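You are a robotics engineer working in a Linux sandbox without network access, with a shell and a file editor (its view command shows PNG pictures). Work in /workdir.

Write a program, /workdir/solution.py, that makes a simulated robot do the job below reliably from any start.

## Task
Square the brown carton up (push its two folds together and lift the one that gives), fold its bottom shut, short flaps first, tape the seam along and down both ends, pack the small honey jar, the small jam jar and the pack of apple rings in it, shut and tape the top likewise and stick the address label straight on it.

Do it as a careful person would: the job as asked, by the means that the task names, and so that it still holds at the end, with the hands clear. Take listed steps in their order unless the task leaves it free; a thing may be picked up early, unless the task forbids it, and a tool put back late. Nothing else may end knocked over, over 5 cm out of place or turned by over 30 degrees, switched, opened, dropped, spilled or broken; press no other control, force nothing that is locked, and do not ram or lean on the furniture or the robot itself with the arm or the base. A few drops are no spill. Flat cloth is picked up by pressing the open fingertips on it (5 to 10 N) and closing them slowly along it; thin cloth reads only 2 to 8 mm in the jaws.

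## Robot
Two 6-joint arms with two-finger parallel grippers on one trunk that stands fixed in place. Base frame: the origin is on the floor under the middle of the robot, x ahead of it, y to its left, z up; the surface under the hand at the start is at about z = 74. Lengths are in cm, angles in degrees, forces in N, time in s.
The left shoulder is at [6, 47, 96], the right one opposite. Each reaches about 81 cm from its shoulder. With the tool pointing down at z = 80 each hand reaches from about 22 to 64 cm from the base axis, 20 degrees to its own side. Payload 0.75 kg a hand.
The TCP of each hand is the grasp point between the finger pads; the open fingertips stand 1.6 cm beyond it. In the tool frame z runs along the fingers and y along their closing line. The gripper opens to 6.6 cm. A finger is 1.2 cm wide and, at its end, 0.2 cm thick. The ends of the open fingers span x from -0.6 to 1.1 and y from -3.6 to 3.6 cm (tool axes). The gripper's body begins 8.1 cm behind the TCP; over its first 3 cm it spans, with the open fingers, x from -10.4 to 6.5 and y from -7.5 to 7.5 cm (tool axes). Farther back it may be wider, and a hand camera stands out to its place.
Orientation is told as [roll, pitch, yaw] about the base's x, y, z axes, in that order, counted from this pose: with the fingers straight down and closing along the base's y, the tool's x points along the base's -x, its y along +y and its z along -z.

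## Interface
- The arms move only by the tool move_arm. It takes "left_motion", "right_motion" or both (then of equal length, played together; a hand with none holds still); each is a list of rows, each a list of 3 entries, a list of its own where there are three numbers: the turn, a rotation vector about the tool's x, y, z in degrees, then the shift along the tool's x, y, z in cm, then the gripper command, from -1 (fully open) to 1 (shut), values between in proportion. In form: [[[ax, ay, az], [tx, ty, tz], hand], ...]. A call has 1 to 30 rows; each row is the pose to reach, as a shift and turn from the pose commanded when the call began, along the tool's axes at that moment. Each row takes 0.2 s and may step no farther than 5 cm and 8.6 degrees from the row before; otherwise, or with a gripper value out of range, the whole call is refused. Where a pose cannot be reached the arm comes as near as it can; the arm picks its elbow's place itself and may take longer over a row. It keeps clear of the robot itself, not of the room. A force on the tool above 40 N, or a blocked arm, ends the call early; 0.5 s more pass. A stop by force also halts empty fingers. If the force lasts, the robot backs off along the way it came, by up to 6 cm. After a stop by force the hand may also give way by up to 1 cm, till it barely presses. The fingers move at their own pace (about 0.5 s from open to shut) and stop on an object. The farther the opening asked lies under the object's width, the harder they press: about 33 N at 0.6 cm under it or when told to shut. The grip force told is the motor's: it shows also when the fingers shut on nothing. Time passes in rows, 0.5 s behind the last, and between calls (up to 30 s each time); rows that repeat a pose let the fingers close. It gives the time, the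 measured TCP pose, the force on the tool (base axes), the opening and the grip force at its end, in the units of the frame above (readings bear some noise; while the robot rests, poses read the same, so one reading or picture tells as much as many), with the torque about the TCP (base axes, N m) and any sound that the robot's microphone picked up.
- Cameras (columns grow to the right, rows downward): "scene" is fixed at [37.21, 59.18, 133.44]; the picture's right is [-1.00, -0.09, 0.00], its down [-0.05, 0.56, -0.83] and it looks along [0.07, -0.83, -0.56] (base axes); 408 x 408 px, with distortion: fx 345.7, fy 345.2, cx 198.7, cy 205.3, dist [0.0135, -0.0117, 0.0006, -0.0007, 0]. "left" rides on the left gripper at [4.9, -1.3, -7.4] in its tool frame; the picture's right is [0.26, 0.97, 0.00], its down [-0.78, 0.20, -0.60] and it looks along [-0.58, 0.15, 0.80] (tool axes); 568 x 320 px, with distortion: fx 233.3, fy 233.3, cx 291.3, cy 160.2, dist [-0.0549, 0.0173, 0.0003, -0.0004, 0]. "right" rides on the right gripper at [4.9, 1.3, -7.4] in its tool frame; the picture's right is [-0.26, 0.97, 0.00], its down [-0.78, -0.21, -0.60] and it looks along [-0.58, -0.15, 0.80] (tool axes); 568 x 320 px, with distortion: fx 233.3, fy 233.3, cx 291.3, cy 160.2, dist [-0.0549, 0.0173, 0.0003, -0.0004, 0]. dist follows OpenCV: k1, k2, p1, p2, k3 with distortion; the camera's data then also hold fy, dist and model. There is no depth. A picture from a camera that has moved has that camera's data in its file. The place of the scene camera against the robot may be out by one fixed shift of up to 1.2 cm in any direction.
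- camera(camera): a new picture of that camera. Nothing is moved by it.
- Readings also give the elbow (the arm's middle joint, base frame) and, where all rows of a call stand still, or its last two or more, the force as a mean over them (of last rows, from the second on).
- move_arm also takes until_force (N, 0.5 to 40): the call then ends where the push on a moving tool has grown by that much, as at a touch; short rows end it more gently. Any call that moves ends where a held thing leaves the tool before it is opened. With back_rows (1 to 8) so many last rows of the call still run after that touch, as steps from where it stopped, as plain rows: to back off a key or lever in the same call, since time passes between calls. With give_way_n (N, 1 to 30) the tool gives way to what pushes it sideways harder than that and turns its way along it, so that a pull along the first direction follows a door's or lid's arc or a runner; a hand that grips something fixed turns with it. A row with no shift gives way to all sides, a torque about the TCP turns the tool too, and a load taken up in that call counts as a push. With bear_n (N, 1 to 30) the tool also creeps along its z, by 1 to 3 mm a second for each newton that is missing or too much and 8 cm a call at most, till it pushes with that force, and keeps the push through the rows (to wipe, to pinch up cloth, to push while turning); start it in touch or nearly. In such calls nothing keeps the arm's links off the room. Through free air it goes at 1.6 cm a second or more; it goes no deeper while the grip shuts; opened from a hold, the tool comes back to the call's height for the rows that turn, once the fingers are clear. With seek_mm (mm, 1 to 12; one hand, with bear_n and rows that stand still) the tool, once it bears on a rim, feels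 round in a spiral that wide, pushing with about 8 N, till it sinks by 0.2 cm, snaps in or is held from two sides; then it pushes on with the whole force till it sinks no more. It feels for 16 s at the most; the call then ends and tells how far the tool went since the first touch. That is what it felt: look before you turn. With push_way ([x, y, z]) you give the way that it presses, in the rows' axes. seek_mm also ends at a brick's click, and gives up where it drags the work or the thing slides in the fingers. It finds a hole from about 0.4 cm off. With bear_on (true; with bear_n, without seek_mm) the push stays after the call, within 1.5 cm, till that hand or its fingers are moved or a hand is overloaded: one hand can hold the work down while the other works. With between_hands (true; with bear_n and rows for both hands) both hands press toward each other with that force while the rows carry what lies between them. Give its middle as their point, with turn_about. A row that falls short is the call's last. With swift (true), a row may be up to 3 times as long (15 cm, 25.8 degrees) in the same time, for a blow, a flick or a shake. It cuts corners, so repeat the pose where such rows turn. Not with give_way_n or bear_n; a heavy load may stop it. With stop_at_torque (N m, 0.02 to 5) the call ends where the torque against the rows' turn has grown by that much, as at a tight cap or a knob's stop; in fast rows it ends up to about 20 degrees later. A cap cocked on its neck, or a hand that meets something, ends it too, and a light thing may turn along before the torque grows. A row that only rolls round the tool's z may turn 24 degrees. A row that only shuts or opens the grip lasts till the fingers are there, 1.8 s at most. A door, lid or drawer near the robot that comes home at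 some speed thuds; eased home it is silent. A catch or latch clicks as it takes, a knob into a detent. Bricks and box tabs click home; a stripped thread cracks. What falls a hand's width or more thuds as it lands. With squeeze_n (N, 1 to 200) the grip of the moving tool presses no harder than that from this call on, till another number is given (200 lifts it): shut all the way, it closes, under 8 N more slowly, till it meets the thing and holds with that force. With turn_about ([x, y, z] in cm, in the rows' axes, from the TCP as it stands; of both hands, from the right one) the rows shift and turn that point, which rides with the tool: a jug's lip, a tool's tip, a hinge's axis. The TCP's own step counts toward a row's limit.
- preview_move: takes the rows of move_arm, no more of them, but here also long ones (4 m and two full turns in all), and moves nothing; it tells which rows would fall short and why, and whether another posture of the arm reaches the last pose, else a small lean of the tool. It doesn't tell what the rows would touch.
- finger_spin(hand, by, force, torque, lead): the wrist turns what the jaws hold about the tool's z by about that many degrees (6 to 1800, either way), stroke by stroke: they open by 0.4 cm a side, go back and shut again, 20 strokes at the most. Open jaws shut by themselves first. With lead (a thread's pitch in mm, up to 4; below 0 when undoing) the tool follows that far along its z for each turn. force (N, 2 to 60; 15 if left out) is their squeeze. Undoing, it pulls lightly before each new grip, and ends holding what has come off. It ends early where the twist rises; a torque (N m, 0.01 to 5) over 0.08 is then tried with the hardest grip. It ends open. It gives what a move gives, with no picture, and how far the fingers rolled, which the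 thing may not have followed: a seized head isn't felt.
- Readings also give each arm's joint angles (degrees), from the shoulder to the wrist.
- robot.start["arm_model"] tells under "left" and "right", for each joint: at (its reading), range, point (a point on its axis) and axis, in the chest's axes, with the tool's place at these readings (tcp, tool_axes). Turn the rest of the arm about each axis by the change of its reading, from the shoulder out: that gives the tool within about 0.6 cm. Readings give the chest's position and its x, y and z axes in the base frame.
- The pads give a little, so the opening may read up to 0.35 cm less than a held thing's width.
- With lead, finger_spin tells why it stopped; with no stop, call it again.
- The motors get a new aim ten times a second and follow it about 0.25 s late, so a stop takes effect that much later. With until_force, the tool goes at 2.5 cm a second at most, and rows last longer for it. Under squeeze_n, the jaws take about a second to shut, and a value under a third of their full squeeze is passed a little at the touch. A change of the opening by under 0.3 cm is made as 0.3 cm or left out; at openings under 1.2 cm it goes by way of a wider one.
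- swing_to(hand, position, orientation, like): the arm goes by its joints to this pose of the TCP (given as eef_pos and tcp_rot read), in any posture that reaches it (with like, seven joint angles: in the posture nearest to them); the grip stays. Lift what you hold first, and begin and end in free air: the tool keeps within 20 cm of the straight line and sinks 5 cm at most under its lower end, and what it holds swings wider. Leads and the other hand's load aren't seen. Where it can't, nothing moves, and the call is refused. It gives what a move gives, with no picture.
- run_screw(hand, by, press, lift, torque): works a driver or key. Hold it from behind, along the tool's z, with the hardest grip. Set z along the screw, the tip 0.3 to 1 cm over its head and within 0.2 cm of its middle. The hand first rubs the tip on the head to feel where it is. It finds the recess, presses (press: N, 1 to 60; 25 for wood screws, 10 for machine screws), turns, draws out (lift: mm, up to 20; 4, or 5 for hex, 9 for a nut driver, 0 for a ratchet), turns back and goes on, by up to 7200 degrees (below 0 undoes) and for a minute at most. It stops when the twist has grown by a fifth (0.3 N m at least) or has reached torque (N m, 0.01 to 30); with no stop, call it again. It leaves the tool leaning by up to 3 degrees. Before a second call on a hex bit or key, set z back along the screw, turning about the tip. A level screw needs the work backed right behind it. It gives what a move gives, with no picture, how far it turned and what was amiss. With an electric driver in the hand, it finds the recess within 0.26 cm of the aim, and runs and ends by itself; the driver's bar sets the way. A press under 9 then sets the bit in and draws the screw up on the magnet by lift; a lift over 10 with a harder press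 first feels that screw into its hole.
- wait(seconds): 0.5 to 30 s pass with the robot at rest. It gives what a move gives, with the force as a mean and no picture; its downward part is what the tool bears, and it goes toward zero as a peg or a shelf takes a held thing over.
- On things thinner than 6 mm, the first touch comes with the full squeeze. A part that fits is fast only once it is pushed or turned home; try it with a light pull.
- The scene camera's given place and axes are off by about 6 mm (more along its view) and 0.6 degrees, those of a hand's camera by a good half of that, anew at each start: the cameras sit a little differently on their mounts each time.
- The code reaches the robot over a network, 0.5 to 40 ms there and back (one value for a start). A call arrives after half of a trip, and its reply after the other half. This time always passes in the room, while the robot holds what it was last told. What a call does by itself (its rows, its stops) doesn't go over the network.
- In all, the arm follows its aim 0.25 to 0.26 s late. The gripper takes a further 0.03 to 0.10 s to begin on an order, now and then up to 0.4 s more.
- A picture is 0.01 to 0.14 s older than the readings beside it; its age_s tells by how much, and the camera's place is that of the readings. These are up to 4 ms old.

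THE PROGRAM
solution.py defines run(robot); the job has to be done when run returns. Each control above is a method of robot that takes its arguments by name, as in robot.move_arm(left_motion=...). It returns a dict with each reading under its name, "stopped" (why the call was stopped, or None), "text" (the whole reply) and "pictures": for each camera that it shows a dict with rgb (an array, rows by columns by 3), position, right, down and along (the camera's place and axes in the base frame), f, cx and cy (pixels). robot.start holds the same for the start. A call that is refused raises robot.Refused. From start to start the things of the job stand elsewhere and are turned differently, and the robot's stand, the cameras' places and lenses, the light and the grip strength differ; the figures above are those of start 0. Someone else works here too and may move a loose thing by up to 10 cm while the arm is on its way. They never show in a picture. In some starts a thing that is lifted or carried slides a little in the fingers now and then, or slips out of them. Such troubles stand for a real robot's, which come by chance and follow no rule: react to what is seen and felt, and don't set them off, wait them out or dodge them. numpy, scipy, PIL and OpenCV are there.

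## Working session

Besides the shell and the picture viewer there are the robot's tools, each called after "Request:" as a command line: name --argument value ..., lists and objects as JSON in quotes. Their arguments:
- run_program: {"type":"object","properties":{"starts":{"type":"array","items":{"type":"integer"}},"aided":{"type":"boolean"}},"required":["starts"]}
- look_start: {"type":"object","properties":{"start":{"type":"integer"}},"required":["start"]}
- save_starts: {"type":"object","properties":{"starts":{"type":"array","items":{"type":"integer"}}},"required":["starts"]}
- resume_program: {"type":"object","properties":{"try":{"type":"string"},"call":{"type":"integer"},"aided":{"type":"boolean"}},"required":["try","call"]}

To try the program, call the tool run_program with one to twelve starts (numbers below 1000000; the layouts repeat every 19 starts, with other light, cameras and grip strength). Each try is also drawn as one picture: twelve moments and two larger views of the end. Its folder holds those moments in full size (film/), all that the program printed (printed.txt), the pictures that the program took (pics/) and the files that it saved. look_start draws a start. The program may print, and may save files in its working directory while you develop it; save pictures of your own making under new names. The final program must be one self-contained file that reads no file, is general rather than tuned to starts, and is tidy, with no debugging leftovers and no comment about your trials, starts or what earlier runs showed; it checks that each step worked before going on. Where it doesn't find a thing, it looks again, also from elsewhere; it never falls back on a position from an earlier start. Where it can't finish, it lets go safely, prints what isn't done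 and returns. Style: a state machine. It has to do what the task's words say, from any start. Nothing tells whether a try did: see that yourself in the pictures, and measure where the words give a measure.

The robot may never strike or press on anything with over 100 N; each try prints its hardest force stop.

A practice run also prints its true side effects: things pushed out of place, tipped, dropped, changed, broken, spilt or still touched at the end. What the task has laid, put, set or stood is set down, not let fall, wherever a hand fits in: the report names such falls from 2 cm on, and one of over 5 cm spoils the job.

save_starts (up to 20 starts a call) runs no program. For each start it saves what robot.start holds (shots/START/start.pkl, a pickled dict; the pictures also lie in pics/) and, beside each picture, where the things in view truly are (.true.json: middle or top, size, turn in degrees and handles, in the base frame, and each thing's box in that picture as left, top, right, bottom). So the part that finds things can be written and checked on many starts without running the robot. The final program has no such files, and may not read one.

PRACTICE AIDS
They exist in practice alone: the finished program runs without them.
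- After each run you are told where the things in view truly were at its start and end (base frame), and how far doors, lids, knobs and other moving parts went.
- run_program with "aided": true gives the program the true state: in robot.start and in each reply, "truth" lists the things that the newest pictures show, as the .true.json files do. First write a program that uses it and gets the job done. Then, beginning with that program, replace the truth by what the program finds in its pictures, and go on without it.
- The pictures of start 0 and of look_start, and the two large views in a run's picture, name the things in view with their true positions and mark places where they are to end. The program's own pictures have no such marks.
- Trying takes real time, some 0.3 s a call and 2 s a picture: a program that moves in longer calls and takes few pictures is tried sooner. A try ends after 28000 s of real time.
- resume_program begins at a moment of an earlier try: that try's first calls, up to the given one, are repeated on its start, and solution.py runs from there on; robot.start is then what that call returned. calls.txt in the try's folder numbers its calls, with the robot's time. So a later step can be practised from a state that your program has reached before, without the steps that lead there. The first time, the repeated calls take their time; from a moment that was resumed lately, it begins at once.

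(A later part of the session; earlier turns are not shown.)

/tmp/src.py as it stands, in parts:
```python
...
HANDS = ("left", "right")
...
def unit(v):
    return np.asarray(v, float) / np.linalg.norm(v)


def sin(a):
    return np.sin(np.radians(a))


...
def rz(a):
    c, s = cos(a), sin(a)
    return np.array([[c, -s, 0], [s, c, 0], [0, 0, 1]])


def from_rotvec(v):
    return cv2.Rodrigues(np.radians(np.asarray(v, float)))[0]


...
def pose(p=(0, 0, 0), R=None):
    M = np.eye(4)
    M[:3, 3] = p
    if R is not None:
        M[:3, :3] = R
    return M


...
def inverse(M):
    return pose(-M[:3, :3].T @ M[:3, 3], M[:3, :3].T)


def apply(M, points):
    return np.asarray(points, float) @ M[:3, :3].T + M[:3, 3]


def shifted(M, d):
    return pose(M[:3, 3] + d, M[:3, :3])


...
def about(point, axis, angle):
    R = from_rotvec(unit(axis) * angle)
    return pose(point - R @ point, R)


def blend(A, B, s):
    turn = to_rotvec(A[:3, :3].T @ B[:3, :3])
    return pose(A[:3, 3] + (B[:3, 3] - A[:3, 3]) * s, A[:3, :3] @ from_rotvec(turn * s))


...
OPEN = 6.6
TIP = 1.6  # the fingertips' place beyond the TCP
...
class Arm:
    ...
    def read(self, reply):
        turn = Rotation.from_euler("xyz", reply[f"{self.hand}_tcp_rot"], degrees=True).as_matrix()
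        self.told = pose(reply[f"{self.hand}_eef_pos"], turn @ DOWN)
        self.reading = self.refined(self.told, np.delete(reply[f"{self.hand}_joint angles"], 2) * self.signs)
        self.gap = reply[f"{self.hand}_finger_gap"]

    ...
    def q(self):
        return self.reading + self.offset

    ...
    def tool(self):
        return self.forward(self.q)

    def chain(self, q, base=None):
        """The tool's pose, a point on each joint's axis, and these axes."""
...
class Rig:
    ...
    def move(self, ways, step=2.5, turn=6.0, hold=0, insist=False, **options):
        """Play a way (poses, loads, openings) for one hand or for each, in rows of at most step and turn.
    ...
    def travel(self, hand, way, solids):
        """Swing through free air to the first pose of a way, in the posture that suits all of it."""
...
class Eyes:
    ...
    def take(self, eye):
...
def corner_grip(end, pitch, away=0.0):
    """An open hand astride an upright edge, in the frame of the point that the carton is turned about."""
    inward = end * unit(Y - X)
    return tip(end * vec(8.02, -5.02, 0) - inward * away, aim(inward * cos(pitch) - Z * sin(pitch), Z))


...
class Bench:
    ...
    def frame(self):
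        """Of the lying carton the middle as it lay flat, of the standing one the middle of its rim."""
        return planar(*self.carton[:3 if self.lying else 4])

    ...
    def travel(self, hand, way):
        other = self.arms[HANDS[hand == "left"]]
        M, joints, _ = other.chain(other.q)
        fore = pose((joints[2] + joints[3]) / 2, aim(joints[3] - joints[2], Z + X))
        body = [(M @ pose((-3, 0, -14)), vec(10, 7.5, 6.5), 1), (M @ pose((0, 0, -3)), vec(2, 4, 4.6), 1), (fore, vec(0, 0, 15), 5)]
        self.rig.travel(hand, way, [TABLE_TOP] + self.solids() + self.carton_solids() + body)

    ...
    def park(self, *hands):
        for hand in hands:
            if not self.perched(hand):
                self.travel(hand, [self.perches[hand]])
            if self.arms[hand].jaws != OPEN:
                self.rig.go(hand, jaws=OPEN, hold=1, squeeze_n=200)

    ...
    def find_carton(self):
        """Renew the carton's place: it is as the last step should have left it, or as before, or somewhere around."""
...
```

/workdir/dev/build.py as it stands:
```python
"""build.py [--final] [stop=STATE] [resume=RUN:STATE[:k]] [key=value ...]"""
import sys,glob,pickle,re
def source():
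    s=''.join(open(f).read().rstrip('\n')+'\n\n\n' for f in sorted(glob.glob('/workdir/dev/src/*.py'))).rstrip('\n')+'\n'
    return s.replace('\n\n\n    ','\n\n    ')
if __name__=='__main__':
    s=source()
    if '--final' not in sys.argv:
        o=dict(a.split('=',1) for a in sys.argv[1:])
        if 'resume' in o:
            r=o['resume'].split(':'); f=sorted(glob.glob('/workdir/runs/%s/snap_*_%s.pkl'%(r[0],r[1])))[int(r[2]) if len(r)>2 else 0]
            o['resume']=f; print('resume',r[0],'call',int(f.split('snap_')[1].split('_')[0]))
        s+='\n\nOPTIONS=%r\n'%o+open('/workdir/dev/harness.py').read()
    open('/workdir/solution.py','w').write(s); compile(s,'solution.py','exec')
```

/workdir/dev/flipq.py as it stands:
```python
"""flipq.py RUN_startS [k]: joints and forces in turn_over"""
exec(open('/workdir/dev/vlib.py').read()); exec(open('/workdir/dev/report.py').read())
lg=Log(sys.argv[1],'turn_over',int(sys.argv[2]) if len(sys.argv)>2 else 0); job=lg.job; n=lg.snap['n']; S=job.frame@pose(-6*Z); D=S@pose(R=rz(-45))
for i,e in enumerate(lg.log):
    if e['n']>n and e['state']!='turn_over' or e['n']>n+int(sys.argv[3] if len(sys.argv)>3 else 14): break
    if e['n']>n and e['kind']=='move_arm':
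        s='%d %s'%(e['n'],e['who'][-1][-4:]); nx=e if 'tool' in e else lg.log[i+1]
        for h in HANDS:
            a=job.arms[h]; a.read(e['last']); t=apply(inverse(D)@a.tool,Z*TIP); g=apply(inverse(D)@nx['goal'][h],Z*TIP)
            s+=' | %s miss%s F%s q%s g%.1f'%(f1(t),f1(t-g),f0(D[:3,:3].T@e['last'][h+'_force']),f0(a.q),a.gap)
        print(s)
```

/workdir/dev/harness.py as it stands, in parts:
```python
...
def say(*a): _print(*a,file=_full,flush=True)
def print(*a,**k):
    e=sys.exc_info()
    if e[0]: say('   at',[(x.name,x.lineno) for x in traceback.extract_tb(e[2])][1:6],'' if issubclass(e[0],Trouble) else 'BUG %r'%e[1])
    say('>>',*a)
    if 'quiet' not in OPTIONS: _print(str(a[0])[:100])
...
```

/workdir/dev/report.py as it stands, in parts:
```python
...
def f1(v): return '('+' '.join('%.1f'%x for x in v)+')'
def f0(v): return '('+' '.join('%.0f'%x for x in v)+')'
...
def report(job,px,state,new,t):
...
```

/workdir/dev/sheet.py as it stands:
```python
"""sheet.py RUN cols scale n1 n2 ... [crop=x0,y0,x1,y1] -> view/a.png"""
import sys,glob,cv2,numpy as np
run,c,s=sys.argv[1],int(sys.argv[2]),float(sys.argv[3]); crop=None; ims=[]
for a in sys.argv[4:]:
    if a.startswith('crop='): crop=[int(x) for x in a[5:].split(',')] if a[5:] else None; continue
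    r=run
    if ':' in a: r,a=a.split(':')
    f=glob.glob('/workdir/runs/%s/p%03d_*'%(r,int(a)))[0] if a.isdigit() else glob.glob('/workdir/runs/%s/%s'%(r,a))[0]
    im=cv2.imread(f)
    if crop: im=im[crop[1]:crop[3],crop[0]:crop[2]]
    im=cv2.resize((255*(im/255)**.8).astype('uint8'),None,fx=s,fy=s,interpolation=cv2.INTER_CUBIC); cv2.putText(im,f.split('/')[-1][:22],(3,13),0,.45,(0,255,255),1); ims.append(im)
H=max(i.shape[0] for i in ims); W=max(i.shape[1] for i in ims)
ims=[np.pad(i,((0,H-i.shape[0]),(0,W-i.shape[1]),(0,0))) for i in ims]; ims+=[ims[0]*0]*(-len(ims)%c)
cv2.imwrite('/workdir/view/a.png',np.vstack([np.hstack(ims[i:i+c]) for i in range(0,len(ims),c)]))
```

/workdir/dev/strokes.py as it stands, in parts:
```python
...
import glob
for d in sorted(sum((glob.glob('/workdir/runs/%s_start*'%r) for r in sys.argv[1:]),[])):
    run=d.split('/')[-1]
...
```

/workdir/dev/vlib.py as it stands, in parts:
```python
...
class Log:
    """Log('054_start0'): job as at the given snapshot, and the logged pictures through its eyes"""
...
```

Request:
resume_program --try "076_start201" --call 403 --aided true

```text
start 201: the program ran to its end; ended at 633 s after 20 calls; force stops 0; side effects: parcel is still touched; parcel right is still touched; parcel back is still touched; parcel left is still touched; picture: runs/077_start201/film.png
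truly, at the start (base frame, cm): brown carton middle [50.2, -0.7, 74.2], turned -99.0 degrees; small honey jar middle [44.8, 21.6, 78.2], turned -119.0 degrees; brown carton inside top [46.0, -0.1, 81.3], turned -99.0 degrees; small jam jar middle [38.4, 25.1, 78.2], turned -119.0 degrees; pack of apple rings middle [31.9, 28.6, 78.3], turned -119.0 degrees; address label middle [57.1, 20.6, 81.5], turned -75.0 degrees; brown carton back bottom flap middle [39.8, -13.3, 75.1], turned to 0.0 degrees (shut 90.0, open 0.0); brown carton front bottom flap middle [41.9, 0.6, 74.2], turned to 0.0 degrees (shut 90.0, open 0.0); brown carton right bottom flap middle [39.7, -16.3, 74.4], turned to -0.0 degrees (shut 90.0, open 0.0); brown carton left bottom flap middle [42.7, 3.5, 74.8], turned to 0.0 degrees (shut 90.0, open 0.0); brown carton back wall middle [48.1, -14.5, 75.1], turned to 178.0 degrees (shut 90.0, open 0.0); farm goods board middle [38.4, 25.1, 74.4], turned -119.0 degrees; brown carton right wall middle [47.7, -17.5, 74.4], turned to 2.0 degrees (shut 90.0, open 0.0); brown carton left wall middle [50.6, 2.3, 74.8], turned to 2.0 degrees (shut 90.0, open 0.0); brown carton back top flap middle [56.4, -15.8, 75.1], turned to 0.0 degrees (shut 90.0, open 0.0); brown carton right top flap middle [55.6, -18.7, 74.4], turned to -0.0 degrees (shut 90.0, open 0.0)
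truly, at the end (base frame, cm): brown carton middle [33.8, -21.5, 90.5], turned -51.0 degrees; small honey jar middle [44.8, 21.6, 78.2], turned -119.0 degrees; brown carton inside top [39.7, -16.1, 92.9], turned -51.0 degrees; small jam jar middle [38.4, 25.1, 78.2], turned -119.0 degrees; pack of apple rings middle [31.9, 28.6, 78.3], turned -119.0 degrees; address label middle [57.1, 20.6, 81.5], turned -75.0 degrees; brown carton left wall middle [33.2, -9.6, 86.8], turned to 89.8 degrees (shut 90.0, open 0.0); brown carton right wall middle [45.8, -25.1, 91.0], turned to 89.8 degrees (shut 90.0, open 0.0); brown carton left bottom flap middle [35.6, -11.0, 91.8], turned to 89.9 degrees (shut 90.0, open 0.0); brown carton right bottom flap middle [43.8, -21.0, 94.5], turned to 89.9 degrees (shut 90.0, open 0.0); brown carton back wall middle [45.2, -13.2, 87.4], turned to 90.2 degrees (shut 90.0, open 0.0); brown carton right top flap middle [45.4, -27.4, 83.4], turned to -0.0 degrees (shut 90.0, open 0.0); brown carton back bottom flap middle [42.6, -13.8, 92.7], turned to 90.3 degrees (shut 90.0, open 0.0); brown carton front bottom flap middle [36.9, -18.0, 94.3], turned to 90.3 degrees (shut 90.0, open 0.0); brown carton front top flap middle [33.5, -23.9, 82.5], turned to 0.1 degrees (shut 90.0, open 0.0); red tape gun middle [46.6, -35.0, 76.9], turned 17.0 degrees
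truly, parts that move: brown carton back bottom flap turns from 90 (shut) to 0 (open) degrees: 0 at the start, -2.2 to 90.3 on the way, 90.3 at the end; brown carton front bottom flap turns from 90 (shut) to 0 (open) degrees: 0 at the start, -0.7 to 90.4 on the way, 90.3 at the end; brown carton right bottom flap turns from 90 (shut) to 0 (open) degrees: -0 at the start, -0.1 to 102.4 on the way, 89.9 at the end; brown carton left bottom flap turns from 90 (shut) to 0 (open) degrees: 0 at the start, -0.1 to 100.5 on the way, 89.9 at the end; brown carton back wall turns from 90 (shut) to 0 (open) degrees: 178 at the start, 45 to 178 on the way, 90.2 at the end; brown carton right wall turns from 90 (shut) to 0 (open) degrees: 2 at the start, 2 to 135 on the way, 89.8 at the end; brown carton left wall turns from 90 (shut) to 0 (open) degrees: 2 at the start, 2 to 135 on the way, 89.8 at the end; brown carton back top flap turns from 90 (shut) to 0 (open) degrees: 0 at the start, -1.3 to 4.2 on the way, -0 at the end
```

```bash
cd /workdir; cat runs/077_start201/full.txt | cut -c1-220; ls runs/077_start201/p*.png; python3 dev/sheet.py 077_start201 3 1.3 $(ls runs/077_start201/p*.png | sed -e 's/.*\/p\([0-9]*\)_.*/\1/')
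```

```text
406 4  | (-13.4 -2.1 -0.4) p47 F(2 3 3) q(-46 44 73 -49 47 -97) | (13.2 2.1 -0.2) p47 F(-0 2 2) q(2 13 128 62 49 54)
407 4  | (-10.0 -1.9 -0.5) p48 F(-16 -13 4) q(-49 49 64 -45 48 -104) | (9.9 2.7 -0.1) p47 F(12 -5 4) q(8 14 126 65 45 58)
408 7  | (-9.9 -1.7 -0.5) p48 F(-33 -19 4) q(-49 49 62 -44 49 -104) | (9.9 2.9 -0.1) p47 F(25 2 1) q(8 14 126 65 45 58)
SINGLE
412 1  | (-9.9 -1.8 -0.3) p47 F(-11 7 0) q(-49 49 64 -46 48 -103) | (9.8 2.7 1.0) p46 F(18 12 -3) q(7 13 126 65 47 59)
413 1  | (-10.0 -1.9 -0.2) p46 F(-8 9 -5) q(-48 48 64 -48 48 -102) | (9.6 2.6 2.1) p44 F(16 11 -1) q(7 12 126 66 48 59)
414 1  | (-9.9 -2.0 -0.1) p45 F(-6 12 -8) q(-48 48 64 -49 48 -101) | (9.4 2.5 3.4) p43 F(15 9 -0) q(7 10 126 67 50 59)
415 1  | (-9.8 -2.3 -0.2) p44 F(3 18 -10) q(-48 48 65 -51 48 -100) | (9.2 2.4 4.4) p41 F(12 1 -2) q(6 9 126 67 52 59)
416 1  | (-9.7 -2.6 -0.0) p43 F(5 18 -15) q(-48 48 66 -53 49 -99) | (9.0 2.2 5.4) p39 F(10 7 -0) q(6 9 126 68 53 59)
     moved 417 brown carton (35 -22 86) (34 -22 90) -52.0 103
418 1  | (-9.7 -2.8 -0.2) p42 F(9 25 -12) q(-48 48 67 -56 48 -96) | (8.9 2.2 5.5) p38 F(10 3 6) q(6 9 126 69 54 57)
419 1  | (-9.7 -2.9 -0.2) p40 F(10 25 -13) q(-48 48 69 -58 47 -94) | (8.8 2.1 5.7) p37 F(9 2 5) q(5 9 126 70 55 56)
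  !! 420  row 1 (left hand): the arm was blocked (hand on something outside); the commanded pose is now the measured one
420 1  | (-9.8 -3.0 -0.4) p41 F(-5 -5 0) q(-48 48 69 -58 47 -94) | (8.8 2.0 5.7) p37 F(1 -2 -0) q(5 9 126 70 56 56)
TEXT clock: 631.8
left_eef_pos: [38.75, -7.03, 85.53]
left_tcp_rot: [6.7, 49.1, 87.5]
left_force: [-4.3, 5.4, 0.2]
left_wrist_torque: [-0.04, -0.06, 0.15]
left_finger_gap: 6.61
left_finger_force: 0.1
left_joint angles: [47.6, 47.5, 0.0, 69.0, 58.1, 46.1, 96.2]
left_elbow: [23.59, 27.72, 111.9]
right_eef_pos: [40.06, -28.08, 91.59]
right_tcp_rot: [2.3, 53.4, -95.0]
right_force: [-2.4, -1.1, -0.2]
right_wrist_torque: [0.16, 0.05, 0.07]
right_finger_gap: 6.59
right_finger_force: 0.5
right_joint angles: [5.4, 9.4, 0.0, 125.5, 69.5, 56.7, 54.0]
right_elbow: [16.7, -46.0, 124.6]
left joints allow a turn about the tool's z of: [270.0, -80.0]
right joints allow a turn about the tool's z of: [120.0, -230.0]
chest position: [-0.02, -0.0, 96.0]
chest axes: [[1.0, 0.0, 0.0], [0.0, 1.0, 0.0], [0.0, 0.0, 1.0]]
stops so far: 1
stopped in row 1 (left hand): the arm was blocked (hand on something outside); th
trouble stopped in row 1 (left hand): the arm was blocked (hand on something outside); the commanded pose is now the measured one
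runs/077_start201/p409_scene_exp.png
runs/077_start201/p411_left_exp.png
runs/077_start201/p417_scene_exp.png
runs/077_start201/p421_scene_exp.png
runs/077_start201/p423_left_exp.png
```

View /workdir/view/a.png

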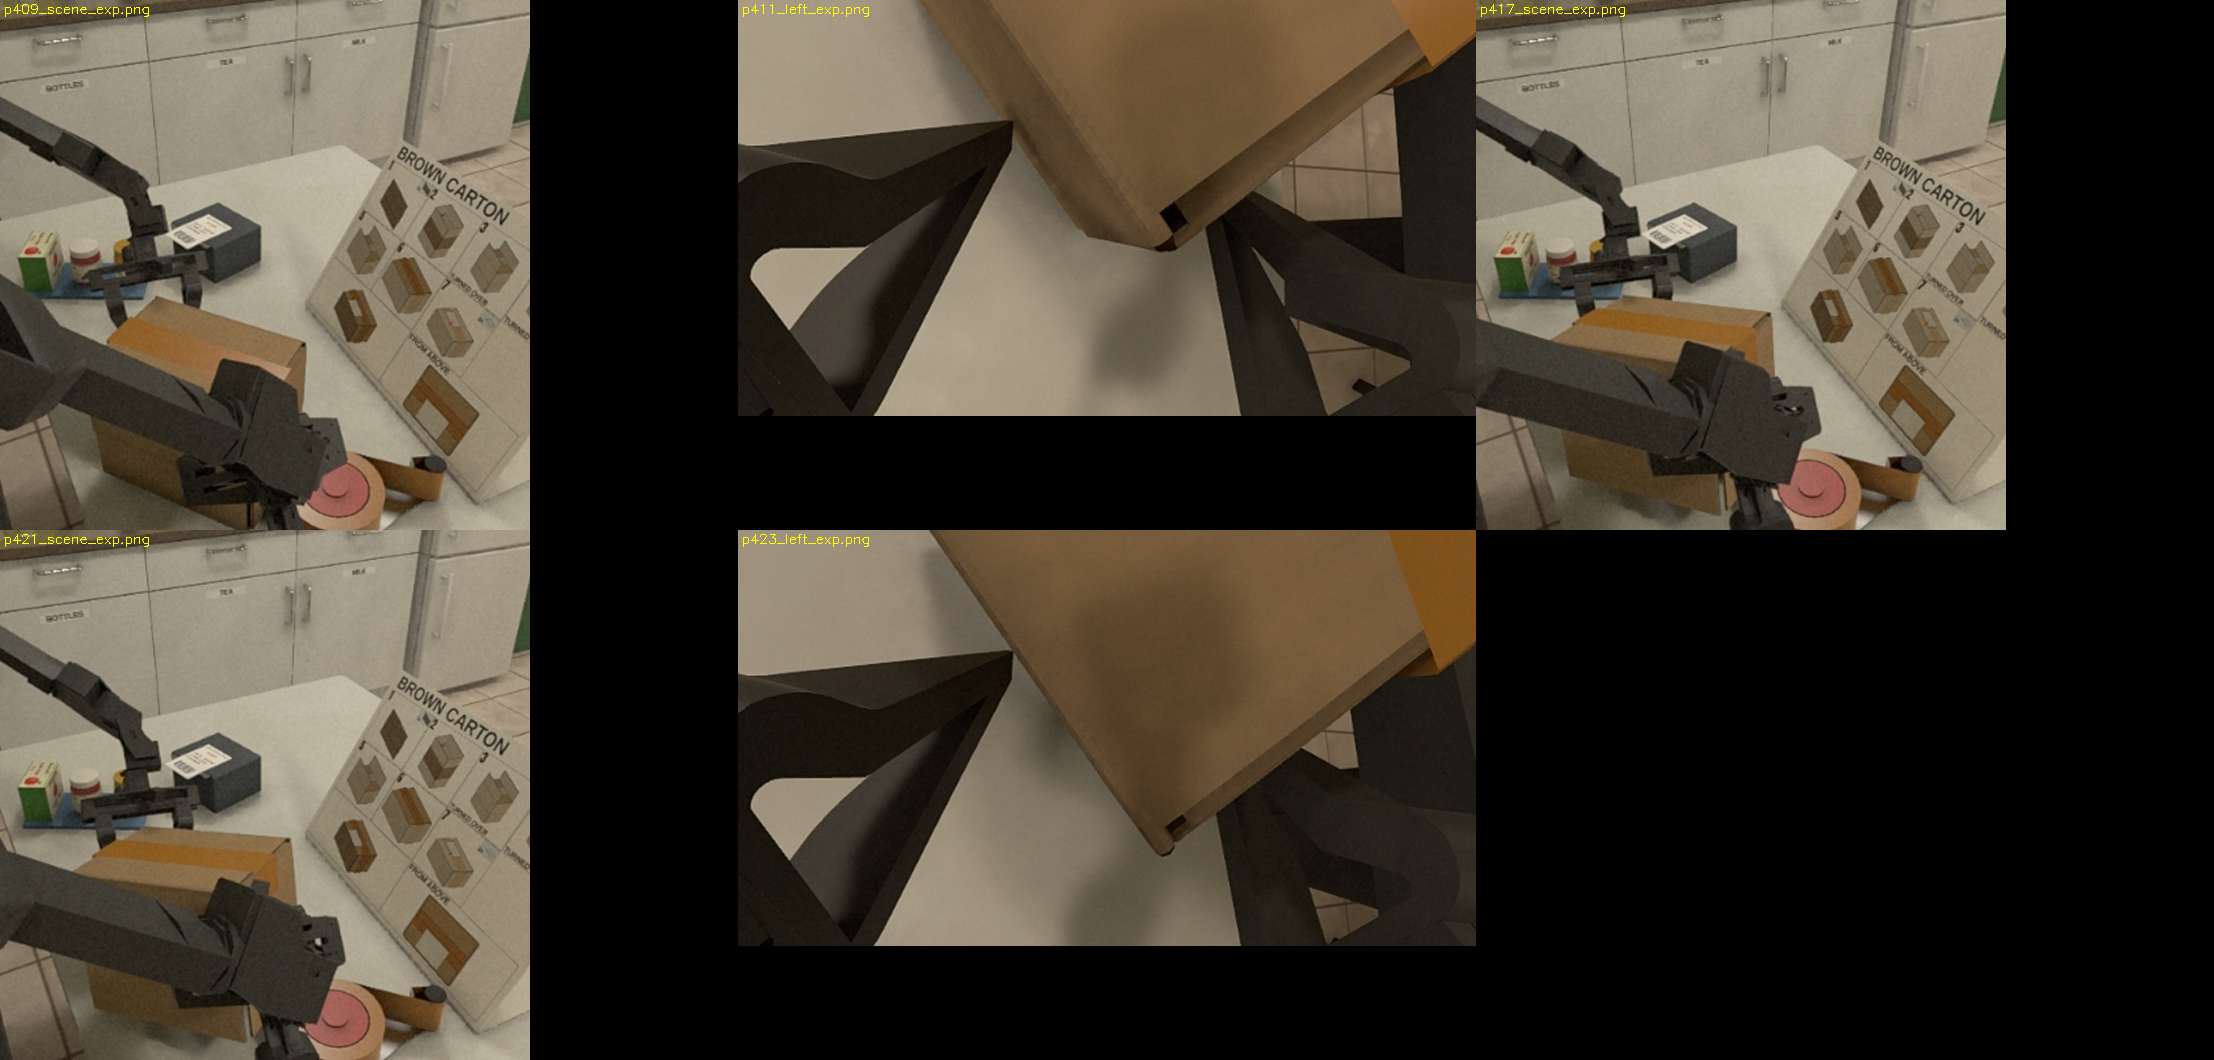

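```bash
cd /workdir && cat > dev/torq.py <<'EOF'
"""torq.py RUN_startS STATE a b [hand]: residual joint torques (motor minus model)"""
exec(open('/workdir/dev/vlib.py').read()); exec(open('/workdir/dev/report.py').read())
import pickle
lg=Log(sys.argv[2].split(':')[0],sys.argv[2].split(':')[1]) if ':' in sys.argv[2] else Log(sys.argv[1],sys.argv[2]); job=lg.job; a,b=int(sys.argv[3]),int(sys.argv[4]); h=sys.argv[5] if len(sys.argv)>5 else 'left'
log=pickle.load(open('/workdir/runs/%s/log.pkl'%sys.argv[1],'rb'))
for i,e in enumerate(log):
    if a<=e['n']<=b and e['kind'] in('move_arm','swing_to'):
        A=job.arms[h]; A.read(e['last']); M,j,ax=A.chain(A.q); F=np.array(e['last'][h+'_force']); T=np.array(e['last'][h+'_wrist_torque'])
        tau=np.cross(ax,M[:3,3]-j)@F/100+ax@T
        print(e['n'],f0(A.q),'tau',f1(tau),'wrist r %.0f tip r %.0f z %.0f'%(np.linalg.norm((j[3]-j[0])[:2]),np.linalg.norm((M[:3,3]-j[0])[:2]),M[2,3]))
EOF
python3 dev/torq.py 077_start201 076_start201:turn_over 404 421; python3 dev/torq.py 076_start201 turn_over 423 427;  python3 dev/torq.py 076_start208 turn_over 354 366; grep -l "blocked" runs/07[46]_*/full.txt runs/069*/full.txt | xargs grep -c blocked
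```

```text
404 (-46 37 67 -41 57 -110) tau (-0.7 0.9 2.9 0.5 2.2 0.0) wrist r 52 tip r 61 z 95
405 (-46 37 67 -41 57 -110) tau (-0.4 0.8 2.9 0.5 2.2 -0.1) wrist r 52 tip r 61 z 95
406 (-46 44 73 -49 47 -97) tau (0.1 -2.0 -1.8 -0.4 -0.3 0.0) wrist r 52 tip r 61 z 86
407 (-49 49 64 -45 48 -104) tau (0.5 -0.4 3.8 0.8 3.0 -0.0) wrist r 54 tip r 64 z 85
408 (-49 49 62 -44 49 -104) tau (4.6 1.2 7.7 2.5 5.3 0.2) wrist r 54 tip r 64 z 85
412 (-49 49 64 -46 48 -103) tau (8.0 0.2 0.5 1.6 -0.7 0.1) wrist r 54 tip r 64 z 86
413 (-48 48 64 -48 48 -102) tau (7.5 2.6 1.1 2.0 -1.5 0.3) wrist r 54 tip r 63 z 86
414 (-48 48 64 -49 48 -101) tau (8.0 4.0 1.1 2.2 -2.3 0.3) wrist r 54 tip r 64 z 86
415 (-48 48 65 -51 48 -100) tau (7.4 4.3 -0.8 1.5 -3.9 0.2) wrist r 54 tip r 63 z 86
416 (-48 48 66 -53 49 -99) tau (6.7 7.3 0.7 1.8 -3.9 0.2) wrist r 54 tip r 63 z 86
418 (-48 48 67 -56 48 -96) tau (7.5 5.0 -2.2 0.9 -4.7 0.2) wrist r 53 tip r 63 z 86
419 (-48 48 69 -58 47 -94) tau (7.5 5.4 -2.1 0.8 -4.8 0.2) wrist r 53 tip r 63 z 86
420 (-48 48 69 -58 47 -94) tau (-0.4 0.5 1.7 0.3 0.9 -0.0) wrist r 53 tip r 63 z 85
423 (-49 27 79 -40 40 59) tau (0.4 2.7 2.0 0.4 0.2 0.0) wrist r 48 tip r 60 z 99
424 (-49 26 78 -40 40 59) tau (-0.0 2.7 1.7 0.3 0.1 -0.0) wrist r 48 tip r 60 z 99
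425 (-21 18 94 -69 75 -29) tau (1.1 0.8 -1.9 -0.6 -2.0 0.1) wrist r 43 tip r 48 z 103
426 (-21 18 94 -69 75 -29) tau (1.7 1.3 -1.2 -0.2 -1.9 0.0) wrist r 43 tip r 48 z 103
427 (-21 18 94 -69 75 -29) tau (1.1 1.1 -1.1 -0.2 -1.6 0.1) wrist r 43 tip r 48 z 103
354 (-46 41 77 -50 42 -98) tau (0.9 -1.9 -1.9 -0.3 -0.6 0.0) wrist r 51 tip r 60 z 86
355 (-49 46 68 -45 43 -107) tau (0.8 -0.2 3.9 0.8 2.6 -0.1) wrist r 53 tip r 63 z 85
356 (-49 47 67 -44 44 -107) tau (4.4 0.9 6.5 2.1 3.6 0.0) wrist r 53 tip r 63 z 85
357 (-45 34 96 -117 53 -44) tau (4.1 2.7 1.8 0.1 -1.5 0.0) wrist r 45 tip r 60 z 96
358 (-45 34 98 -123 57 -39) tau (3.1 2.8 1.5 0.1 -1.5 0.0) wrist r 44 tip r 60 z 97
359 (-41 39 89 -118 58 129) tau (5.1 3.0 3.2 0.3 -1.0 0.0) wrist r 47 tip r 62 z 97
360 (-41 38 89 -117 58 135) tau (5.0 3.0 2.8 0.2 -1.0 -0.1) wrist r 47 tip r 62 z 97
361 (-51 44 78 -46 26 64) tau (3.5 1.6 5.9 0.9 2.0 -0.2) wrist r 51 tip r 63 z 83
362 (-51 45 78 -50 25 69) tau (6.9 -7.0 0.9 0.6 0.8 -0.1) wrist r 51 tip r 63 z 82
363 (-51 46 78 -51 24 70) tau (1.6 -2.2 -1.9 -0.2 -0.6 -0.0) wrist r 51 tip r 63 z 81
364 (-49 26 86 -36 36 54) tau (-0.0 2.6 2.3 0.3 0.6 -0.0) wrist r 46 tip r 58 z 95
365 (-20 18 93 -68 75 -29) tau (1.8 0.7 -2.2 -0.6 -2.2 0.0) wrist r 43 tip r 49 z 103
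366 (-20 18 93 -68 75 -29) tau (1.3 0.5 -1.8 -0.5 -1.8 0.1) wrist r 43 tip r 48 z 103
runs/074_start27/full.txt:3
runs/074_start37/full.txt:2
runs/074_start51/full.txt:1
runs/076_start201/full.txt:21
runs/076_start207/full.txt:3
runs/069_start20/full.txt:1
runs/069_start21/full.txt:1
runs/069_start22/full.txt:2
runs/069_start23/full.txt:2
runs/069_start29/full.txt:1
runs/069_start30/full.txt:2
runs/069_start35/full.txt:2
runs/069_start6/full.txt:2
```

```bash
cd /workdir
cat > dev/x_flip.py <<'EOF'
def experiment(job,px):
    s=job; ends=dict(zip(HANDS,(-1,1)))
    def cg(end,pitch,away=0): return corner_grip(end,pitch,away+BACK*abs(sin(pitch)))
    call=s.rig.call
    def loud(control,**k):
        r=call(control,**k)
        if control=='move_arm' and LOUD:
            t=''
            for h in HANDS:
                a=s.arms[h]; M,j,ax=a.chain(a.q); tau=np.cross(ax,M[:3,3]-j)@np.array(r[h+'_force'])/100+ax@r[h+'_wrist_torque']
                t+=' | %s p%.0f tau%s q%s'%(f1(apply(inverse(D)@a.tool,Z*TIP)),np.degrees(np.arcsin(-a.tool[2,2])),f1(tau[:3]),f0(a.q[:3]))
            say(px.n,len(k.get('left_motion',[])),t)
        return r
    s.rig.call=loud
    def carton(x, y, yaw, z, roll): return pose((x, y, z), rz(yaw) @ from_rotvec(unit(X - Y) * roll))
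    def carry(stages, **options):
        s.rig.move({hand: ([B @ cg(end, pitch) for B, pitch in stages], [-SQ * end * B[:3, :3] @ unit((10.35, -7.35, 0)) for B, _ in stages], None)
                    for hand, end in ends.items()}, **options)
    aloft = [(carton(39, -15, -45, 98, roll), 0) for roll in range(0, 181, 30)]
    for BACK,SQ,LEAD,P in((0.6,12,0,47),(0.6,12,7,47),(0.6,9,7,40)):
        say('VARIANT',BACK,SQ,LEAD,P); LOUD=False
        s.find_carton(); start=s.frame@pose(-6*Z); D=start@pose(R=rz(-45)); say(s.carton)
        for hand, end in ends.items():
            s.travel(hand, [shifted(start @ cg(end, P, 4), 10 * Z), start @ cg(end, P)] + [B @ cg(end, 0) for B, _ in aloft[::3]])
        s.rig.move({hand: (start @ cg(end, P, 4), 0, OPEN) for hand, end in ends.items()})
        LOUD=True
        s.rig.move({hand: (start @ cg(end, P), 0, OPEN) for hand, end in ends.items()}, step=1)
        carry([(start, P)], hold=1,insist=True)
        across=start[:3,:3]@unit(X+Y)
        def tilted(h): return shifted(about(start[:3,3],across,LEAD)@start,h*Z)
        path=[(tilted(1.6),P),(tilted(3),P-3),(tilted(5),40),(blend(tilted(5),aloft[0][0],.3),28)]
        try:
            for st in path: carry([st],step=1,turn=2)
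            s.eyes.take('scene')
            LOUD=False
            carry(path[::-1][1:]+[(start,P)],step=1,turn=2,insist=True)
        except Trouble as e: say('trouble',e); carry([(start,P)],step=1,turn=2,insist=True)
        LOUD=False
        s.rig.move({hand: (None, 0, None) for hand in HANDS})
        s.rig.move({hand: ([start @ cg(end, P, 4), shifted(start @ cg(end, P, 5), 14 * Z)], 0, None) for hand, end in ends.items()})
        s.park(*HANDS)
EOF
python3 - <<'EOF'
import numpy as np
from scipy.spatial.transform import Rotation as R
print(R.from_rotvec(np.array([1,1,0])/2**.5*7,degrees=True).apply([-8,5,0]))
EOF
python3 dev/build.py resume=076_start201:turn_over exp=dev/x_flip.py quiet=1
```

```text
[-7.95154999  4.95154999  1.12027031]
resume 076_start201 call 403
```

Request:
resume_program --try "076_start201" --call 403 --aided true

```text
start 201: the program ran to its end; ended at 696 s after 60 calls; force stops 0; side effects: none; picture: runs/078_start201/film.png
truly, at the start (base frame, cm): brown carton middle [50.2, -0.7, 74.2], turned -99.0 degrees; small honey jar middle [44.8, 21.6, 78.2], turned -119.0 degrees; brown carton inside top [46.0, -0.1, 81.3], turned -99.0 degrees; small jam jar middle [38.4, 25.1, 78.2], turned -119.0 degrees; pack of apple rings middle [31.9, 28.6, 78.3], turned -119.0 degrees; address label middle [57.1, 20.6, 81.5], turned -75.0 degrees; brown carton back bottom flap middle [39.8, -13.3, 75.1], turned to 0.0 degrees (shut 90.0, open 0.0); brown carton front bottom flap middle [41.9, 0.6, 74.2], turned to 0.0 degrees (shut 90.0, open 0.0); brown carton right bottom flap middle [39.7, -16.3, 74.4], turned to -0.0 degrees (shut 90.0, open 0.0); brown carton left bottom flap middle [42.7, 3.5, 74.8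], turned to 0.0 degrees (shut 90.0, open 0.0); brown carton back wall middle [48.1, -14.5, 75.1], turned to 178.0 degrees (shut 90.0, open 0.0); farm goods board middle [38.4, 25.1, 74.4], turned -119.0 degrees; brown carton right wall middle [47.7, -17.5, 74.4], turned to 2.0 degrees (shut 90.0, open 0.0); brown carton left wall middle [50.6, 2.3, 74.8], turned to 2.0 degrees (shut 90.0, open 0.0); brown carton back top flap middle [56.4, -15.8, 75.1], turned to 0.0 degrees (shut 90.0, open 0.0); brown carton right top flap middle [55.6, -18.7, 74.4], turned to -0.0 degrees (shut 90.0, open 0.0)
truly, at the end (base frame, cm): brown carton middle [34.1, -22.4, 85.9], turned -53.0 degrees; small honey jar middle [44.8, 21.6, 78.2], turned -119.0 degrees; brown carton inside top [39.8, -18.1, 90.1], turned -53.0 degrees; small jam jar middle [38.4, 25.1, 78.2], turned -119.0 degrees; pack of apple rings middle [31.9, 28.6, 78.3], turned -119.0 degrees; address label middle [57.1, 20.6, 81.5], turned -75.0 degrees; brown carton left bottom flap middle [35.9, -12.8, 90.3], turned to 89.8 degrees (shut 90.0, open 0.0); farm goods board middle [38.4, 25.1, 74.4], turned -119.0 degrees; brown carton left wall middle [33.8, -9.9, 85.9], turned to 89.6 degrees (shut 90.0, open 0.0); label feeder middle [60.5, 21.5, 77.7], turned -75.0 degrees; brown carton back bottom flap middle [42.8, -16.0, 90.7], turned to 90.2 degrees (shut 90.0, open 0.0); brown carton back wall middle [45.7, -13.9, 85.9], turned to 90.4 degrees (shut 90.0, open 0.0); brown carton right bottom flap middle [43.8, -23.4, 90.3], turned to 89.8 degrees (shut 90.0, open 0.0); brown carton front bottom flap middle [37.0, -20.3, 90.7], turned to 90.2 degrees (shut 90.0, open 0.0); brown carton left top flap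 middle [33.8, -9.9, 77.9], turned to 0.0 degrees (shut 90.0, open 0.0); brown carton right wall middle [46.0, -26.3, 85.9], turned to 89.6 degrees (shut 90.0, open 0.0)
truly, parts that move: brown carton back bottom flap turns from 90 (shut) to 0 (open) degrees: 0 at the start, 0 to 90.3 on the way, 90.2 at the end; brown carton front bottom flap turns from 90 (shut) to 0 (open) degrees: 0 at the start, 0 to 90.3 on the way, 90.2 at the end; brown carton right bottom flap turns from 90 (shut) to 0 (open) degrees: -0 at the start, -0 to 90 on the way, 89.8 at the end; brown carton left bottom flap turns from 90 (shut) to 0 (open) degrees: 0 at the start, 0 to 90 on the way, 89.8 at the end; brown carton back wall turns from 90 (shut) to 0 (open) degrees: 178 at the start, 90.1 to 178 on the way, 90.4 at the end; brown carton right wall turns from 90 (shut) to 0 (open) degrees: 2 at the start, 2 to 89.9 on the way, 89.6 at the end; brown carton left wall turns from 90 (shut) to 0 (open) degrees: 2 at the start, 2 to 89.9 on the way, 89.6 at the end; brown carton back top flap turns from 90 (shut) to 0 (open) degrees: 0 at the start, 0 to 1.9 on the way, 0.5 at the end
```

```bash
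cd /workdir; cat runs/078_start201/full.txt | cut -c1-220
```

```text
VARIANT 0.6 12 0 47
[ 39.5 -18.1 -54.8  90.8  89.9  91.   90.   86.8  90. ]
412 4  | (-10.1 -2.2 -0.5) p48 tau(-0.7 -0.4 2.9) q(-49 48 65) | (9.9 2.4 -0.1) p47 tau(-0.5 -0.2 2.2) q(8 14 126)
413 7  | (-9.9 -2.1 -0.1) p47 tau(3.8 4.1 7.1) q(-49 48 64) | (10.0 2.4 0.1) p47 tau(-6.7 1.2 -0.3) q(8 14 126)
414 2  | (-10.0 -2.1 0.2) p48 tau(4.1 4.6 5.0) q(-49 48 63) | (9.8 2.5 1.7) p47 tau(-4.8 2.1 1.8) q(8 12 125)
415 2  | (-9.9 -2.2 1.1) p46 tau(4.7 2.6 0.2) q(-48 47 64) | (9.8 2.3 3.2) p44 tau(-5.4 0.4 -1.3) q(7 10 126)
416 2  | (-9.8 -2.1 3.1) p42 tau(6.5 3.3 0.9) q(-48 45 66) | (9.7 2.4 5.3) p40 tau(-5.8 0.3 -1.2) q(5 8 126)
417 7  | (-10.4 -2.9 5.8) p29 tau(5.4 2.6 0.9) q(-46 39 80) | (8.6 2.6 7.5) p28 tau(-4.4 -0.7 0.9) q(2 12 125)
     moved 418 brown carton (34 -22 86) (34 -22 93) -50.0 93
VARIANT 0.6 12 7 47
     moved 424 brown carton (34 -22 93) (34 -22 86) -54.0 90
[ 39.4 -18.2 -54.7  90.8  89.9  93.4  90.   87.   90. ]
432 4  | (-10.1 -2.2 -0.5) p48 tau(-0.1 0.4 3.3) q(-49 48 65) | (9.9 2.4 0.0) p47 tau(-0.4 -0.8 2.0) q(8 14 126)
433 7  | (-10.0 -2.1 -0.4) p48 tau(3.8 1.2 6.0) q(-49 48 64) | (9.8 2.5 -0.0) p47 tau(-6.4 -1.9 -2.0) q(8 14 126)
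434 4  | (-10.0 -2.0 2.0) p55 tau(2.5 2.4 6.6) q(-51 49 55) | (9.8 2.6 0.5) p40 tau(-5.5 -0.9 -1.0) q(5 16 127)
435 2  | (-10.1 -1.9 2.2) p53 tau(6.4 1.2 -0.2) q(-50 48 57) | (9.7 2.5 2.1) p37 tau(-6.9 0.9 -1.2) q(4 15 128)
436 2  | (-10.0 -2.1 4.4) p49 tau(6.1 0.4 -0.5) q(-49 45 60) | (9.7 2.4 3.8) p33 tau(-6.4 1.0 -1.4) q(2 13 128)
437 8  | (-10.5 -2.8 6.8) p34 tau(5.4 1.7 0.7) q(-47 38 76) | (8.6 2.7 6.7) p23 tau(-4.4 -0.5 0.9) q(1 16 126)
     moved 438 brown carton (34 -22 86) (34 -22 93) -51.0 89
VARIANT 0.6 9 7 40
     moved 444 brown carton (34 -22 93) (34 -22 86) -54.0 90
[ 39.4 -18.2 -54.2  90.8  89.9  93.2  90.   86.4  89.9]
452 4  | (-9.9 -2.2 -0.5) p41 tau(-0.2 -0.5 2.7) q(-48 47 70) | (9.9 2.4 0.1) p40 tau(-1.2 -0.3 1.3) q(5 17 127)
453 6  | (-9.9 -2.1 -0.3) p40 tau(4.2 2.5 3.9) q(-48 47 70) | (9.8 2.6 0.1) p40 tau(-4.2 -0.2 2.0) q(5 17 127)
454 4  | (-10.0 -2.1 0.9) p48 tau(3.4 4.4 4.7) q(-49 47 63) | (9.7 2.4 0.4) p33 tau(-4.2 -0.9 -1.1) q(2 19 128)
455 2  | (-9.8 -2.1 2.4) p45 tau(4.9 1.4 -0.1) q(-49 46 65) | (9.8 2.5 1.8) p30 tau(-5.2 1.0 -1.0) q(1 18 128)
456 3  | (-9.9 -2.0 4.5) p48 tau(3.5 4.1 4.3) q(-49 45 61) | (9.8 2.5 3.8) p33 tau(-4.5 2.3 1.5) q(2 14 127)
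457 8  | (-10.5 -2.8 7.0) p34 tau(5.0 1.6 0.4) q(-47 38 77) | (8.6 2.7 6.8) p23 tau(-3.4 -0.2 1.2) q(1 15 126)
     moved 458 brown carton (34 -22 86) (34 -22 93) -50.0 89
```

```bash
cd /workdir && cat > dev/spans.py <<'EOF'
"""spans.py RUN...: distance between the tips in each turn_over call"""
exec(open('/workdir/dev/vlib.py').read())
import glob
for d in sorted(sum((glob.glob('/workdir/runs/%s_start*'%r) for r in sys.argv[1:]),[])):
    run=d.split('/')[-1]
    try: lg=Log(run,'turn_over')
    except Exception: continue
    job=lg.job; s=''
    for e in lg.log:
        if e['state']=='turn_over' and e['kind']=='move_arm' and 'carry' in e['who'][0] and len(s)<110:
            for h in HANDS: job.arms[h].read(e['last'])
            s+=' %s:%.1f'%(e['who'][-1][-1],np.linalg.norm(np.subtract(*[apply(job.arms[h].tool,Z*TIP) for h in HANDS])))
    print(run[:3],run[9:],s)
EOF
python3 dev/spans.py 076 074
```

```text
074 20  5:20.1 6:18.8 7:18.8 7:18.9 9:19.2 0:19.1
074 21  5:20.5 6:19.2 7:19.2 7:19.2 9:19.4 0:19.4
074 26  5:20.5 6:19.2 7:19.3 7:19.3 9:19.5 0:19.4
074 27  5:20.5 6:20.3 6:20.2 6:20.0 6:19.4 7:19.4 7:19.4 9:19.6 0:19.6
074 28  5:20.1 6:18.8 7:18.9 7:18.9 9:19.1 0:19.1
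074 29  5:20.3 6:19.1 7:19.0 7:19.0 9:19.3 0:19.2
074 31  5:20.3 6:19.0 7:19.1 7:19.1 9:19.3 0:19.2
074 33  5:20.3 6:19.1 7:19.1 7:19.1 9:19.4 0:19.4 0:19.4
074 34  5:20.2 6:18.9 7:19.0 7:19.0 9:19.2 0:19.2
074 37  5:20.4 6:20.3 6:20.3 6:19.5 7:19.3 7:19.3 9:19.6 0:19.5
074 51  5:20.1 6:19.9 6:18.9 7:19.0 7:19.0 9:19.1 0:19.0
076 200  9:20.2 0:19.1 0:19.0 1:18.9 1:19.0 3:19.3 4:19.3
076 201  9:20.3 0:20.2 0:20.3 0:20.2 0:20.1 0:17.1 1:16.7 1:16.8 3:15.8 3:15.7 3:15.7 3:16.1 3:16.1 3:16.4 9:20.3 0:20.1
076 202  9:20.2 0:19.1 0:19.0 1:19.1 1:19.1 3:19.2 4:19.1
076 203  9:20.2 0:19.1 0:19.0 1:19.1 1:19.0 3:19.3 4:19.2
076 204  9:20.2 0:19.0 0:18.9 1:19.0 1:19.0 3:19.2 4:19.2
076 205  9:20.2 0:19.1 0:19.0 1:19.1 1:19.1 3:19.2 4:19.2
076 206  9:20.2 0:19.0 0:18.9 1:18.8 1:18.8 3:19.1 4:19.2
076 207  9:20.3 0:20.3 0:20.2 0:20.0 0:19.3 1:19.1 1:19.2 3:19.4 4:19.4
076 208  9:20.2 0:19.1 0:18.9 1:19.0 1:19.0 3:19.2 4:19.2
076 209  9:20.2 0:19.1 0:19.0 1:19.1 1:19.1 3:19.2 4:19.2
076 210  9:20.1 0:19.0 0:18.8 1:18.9 1:18.9 3:19.2 4:19.1
```

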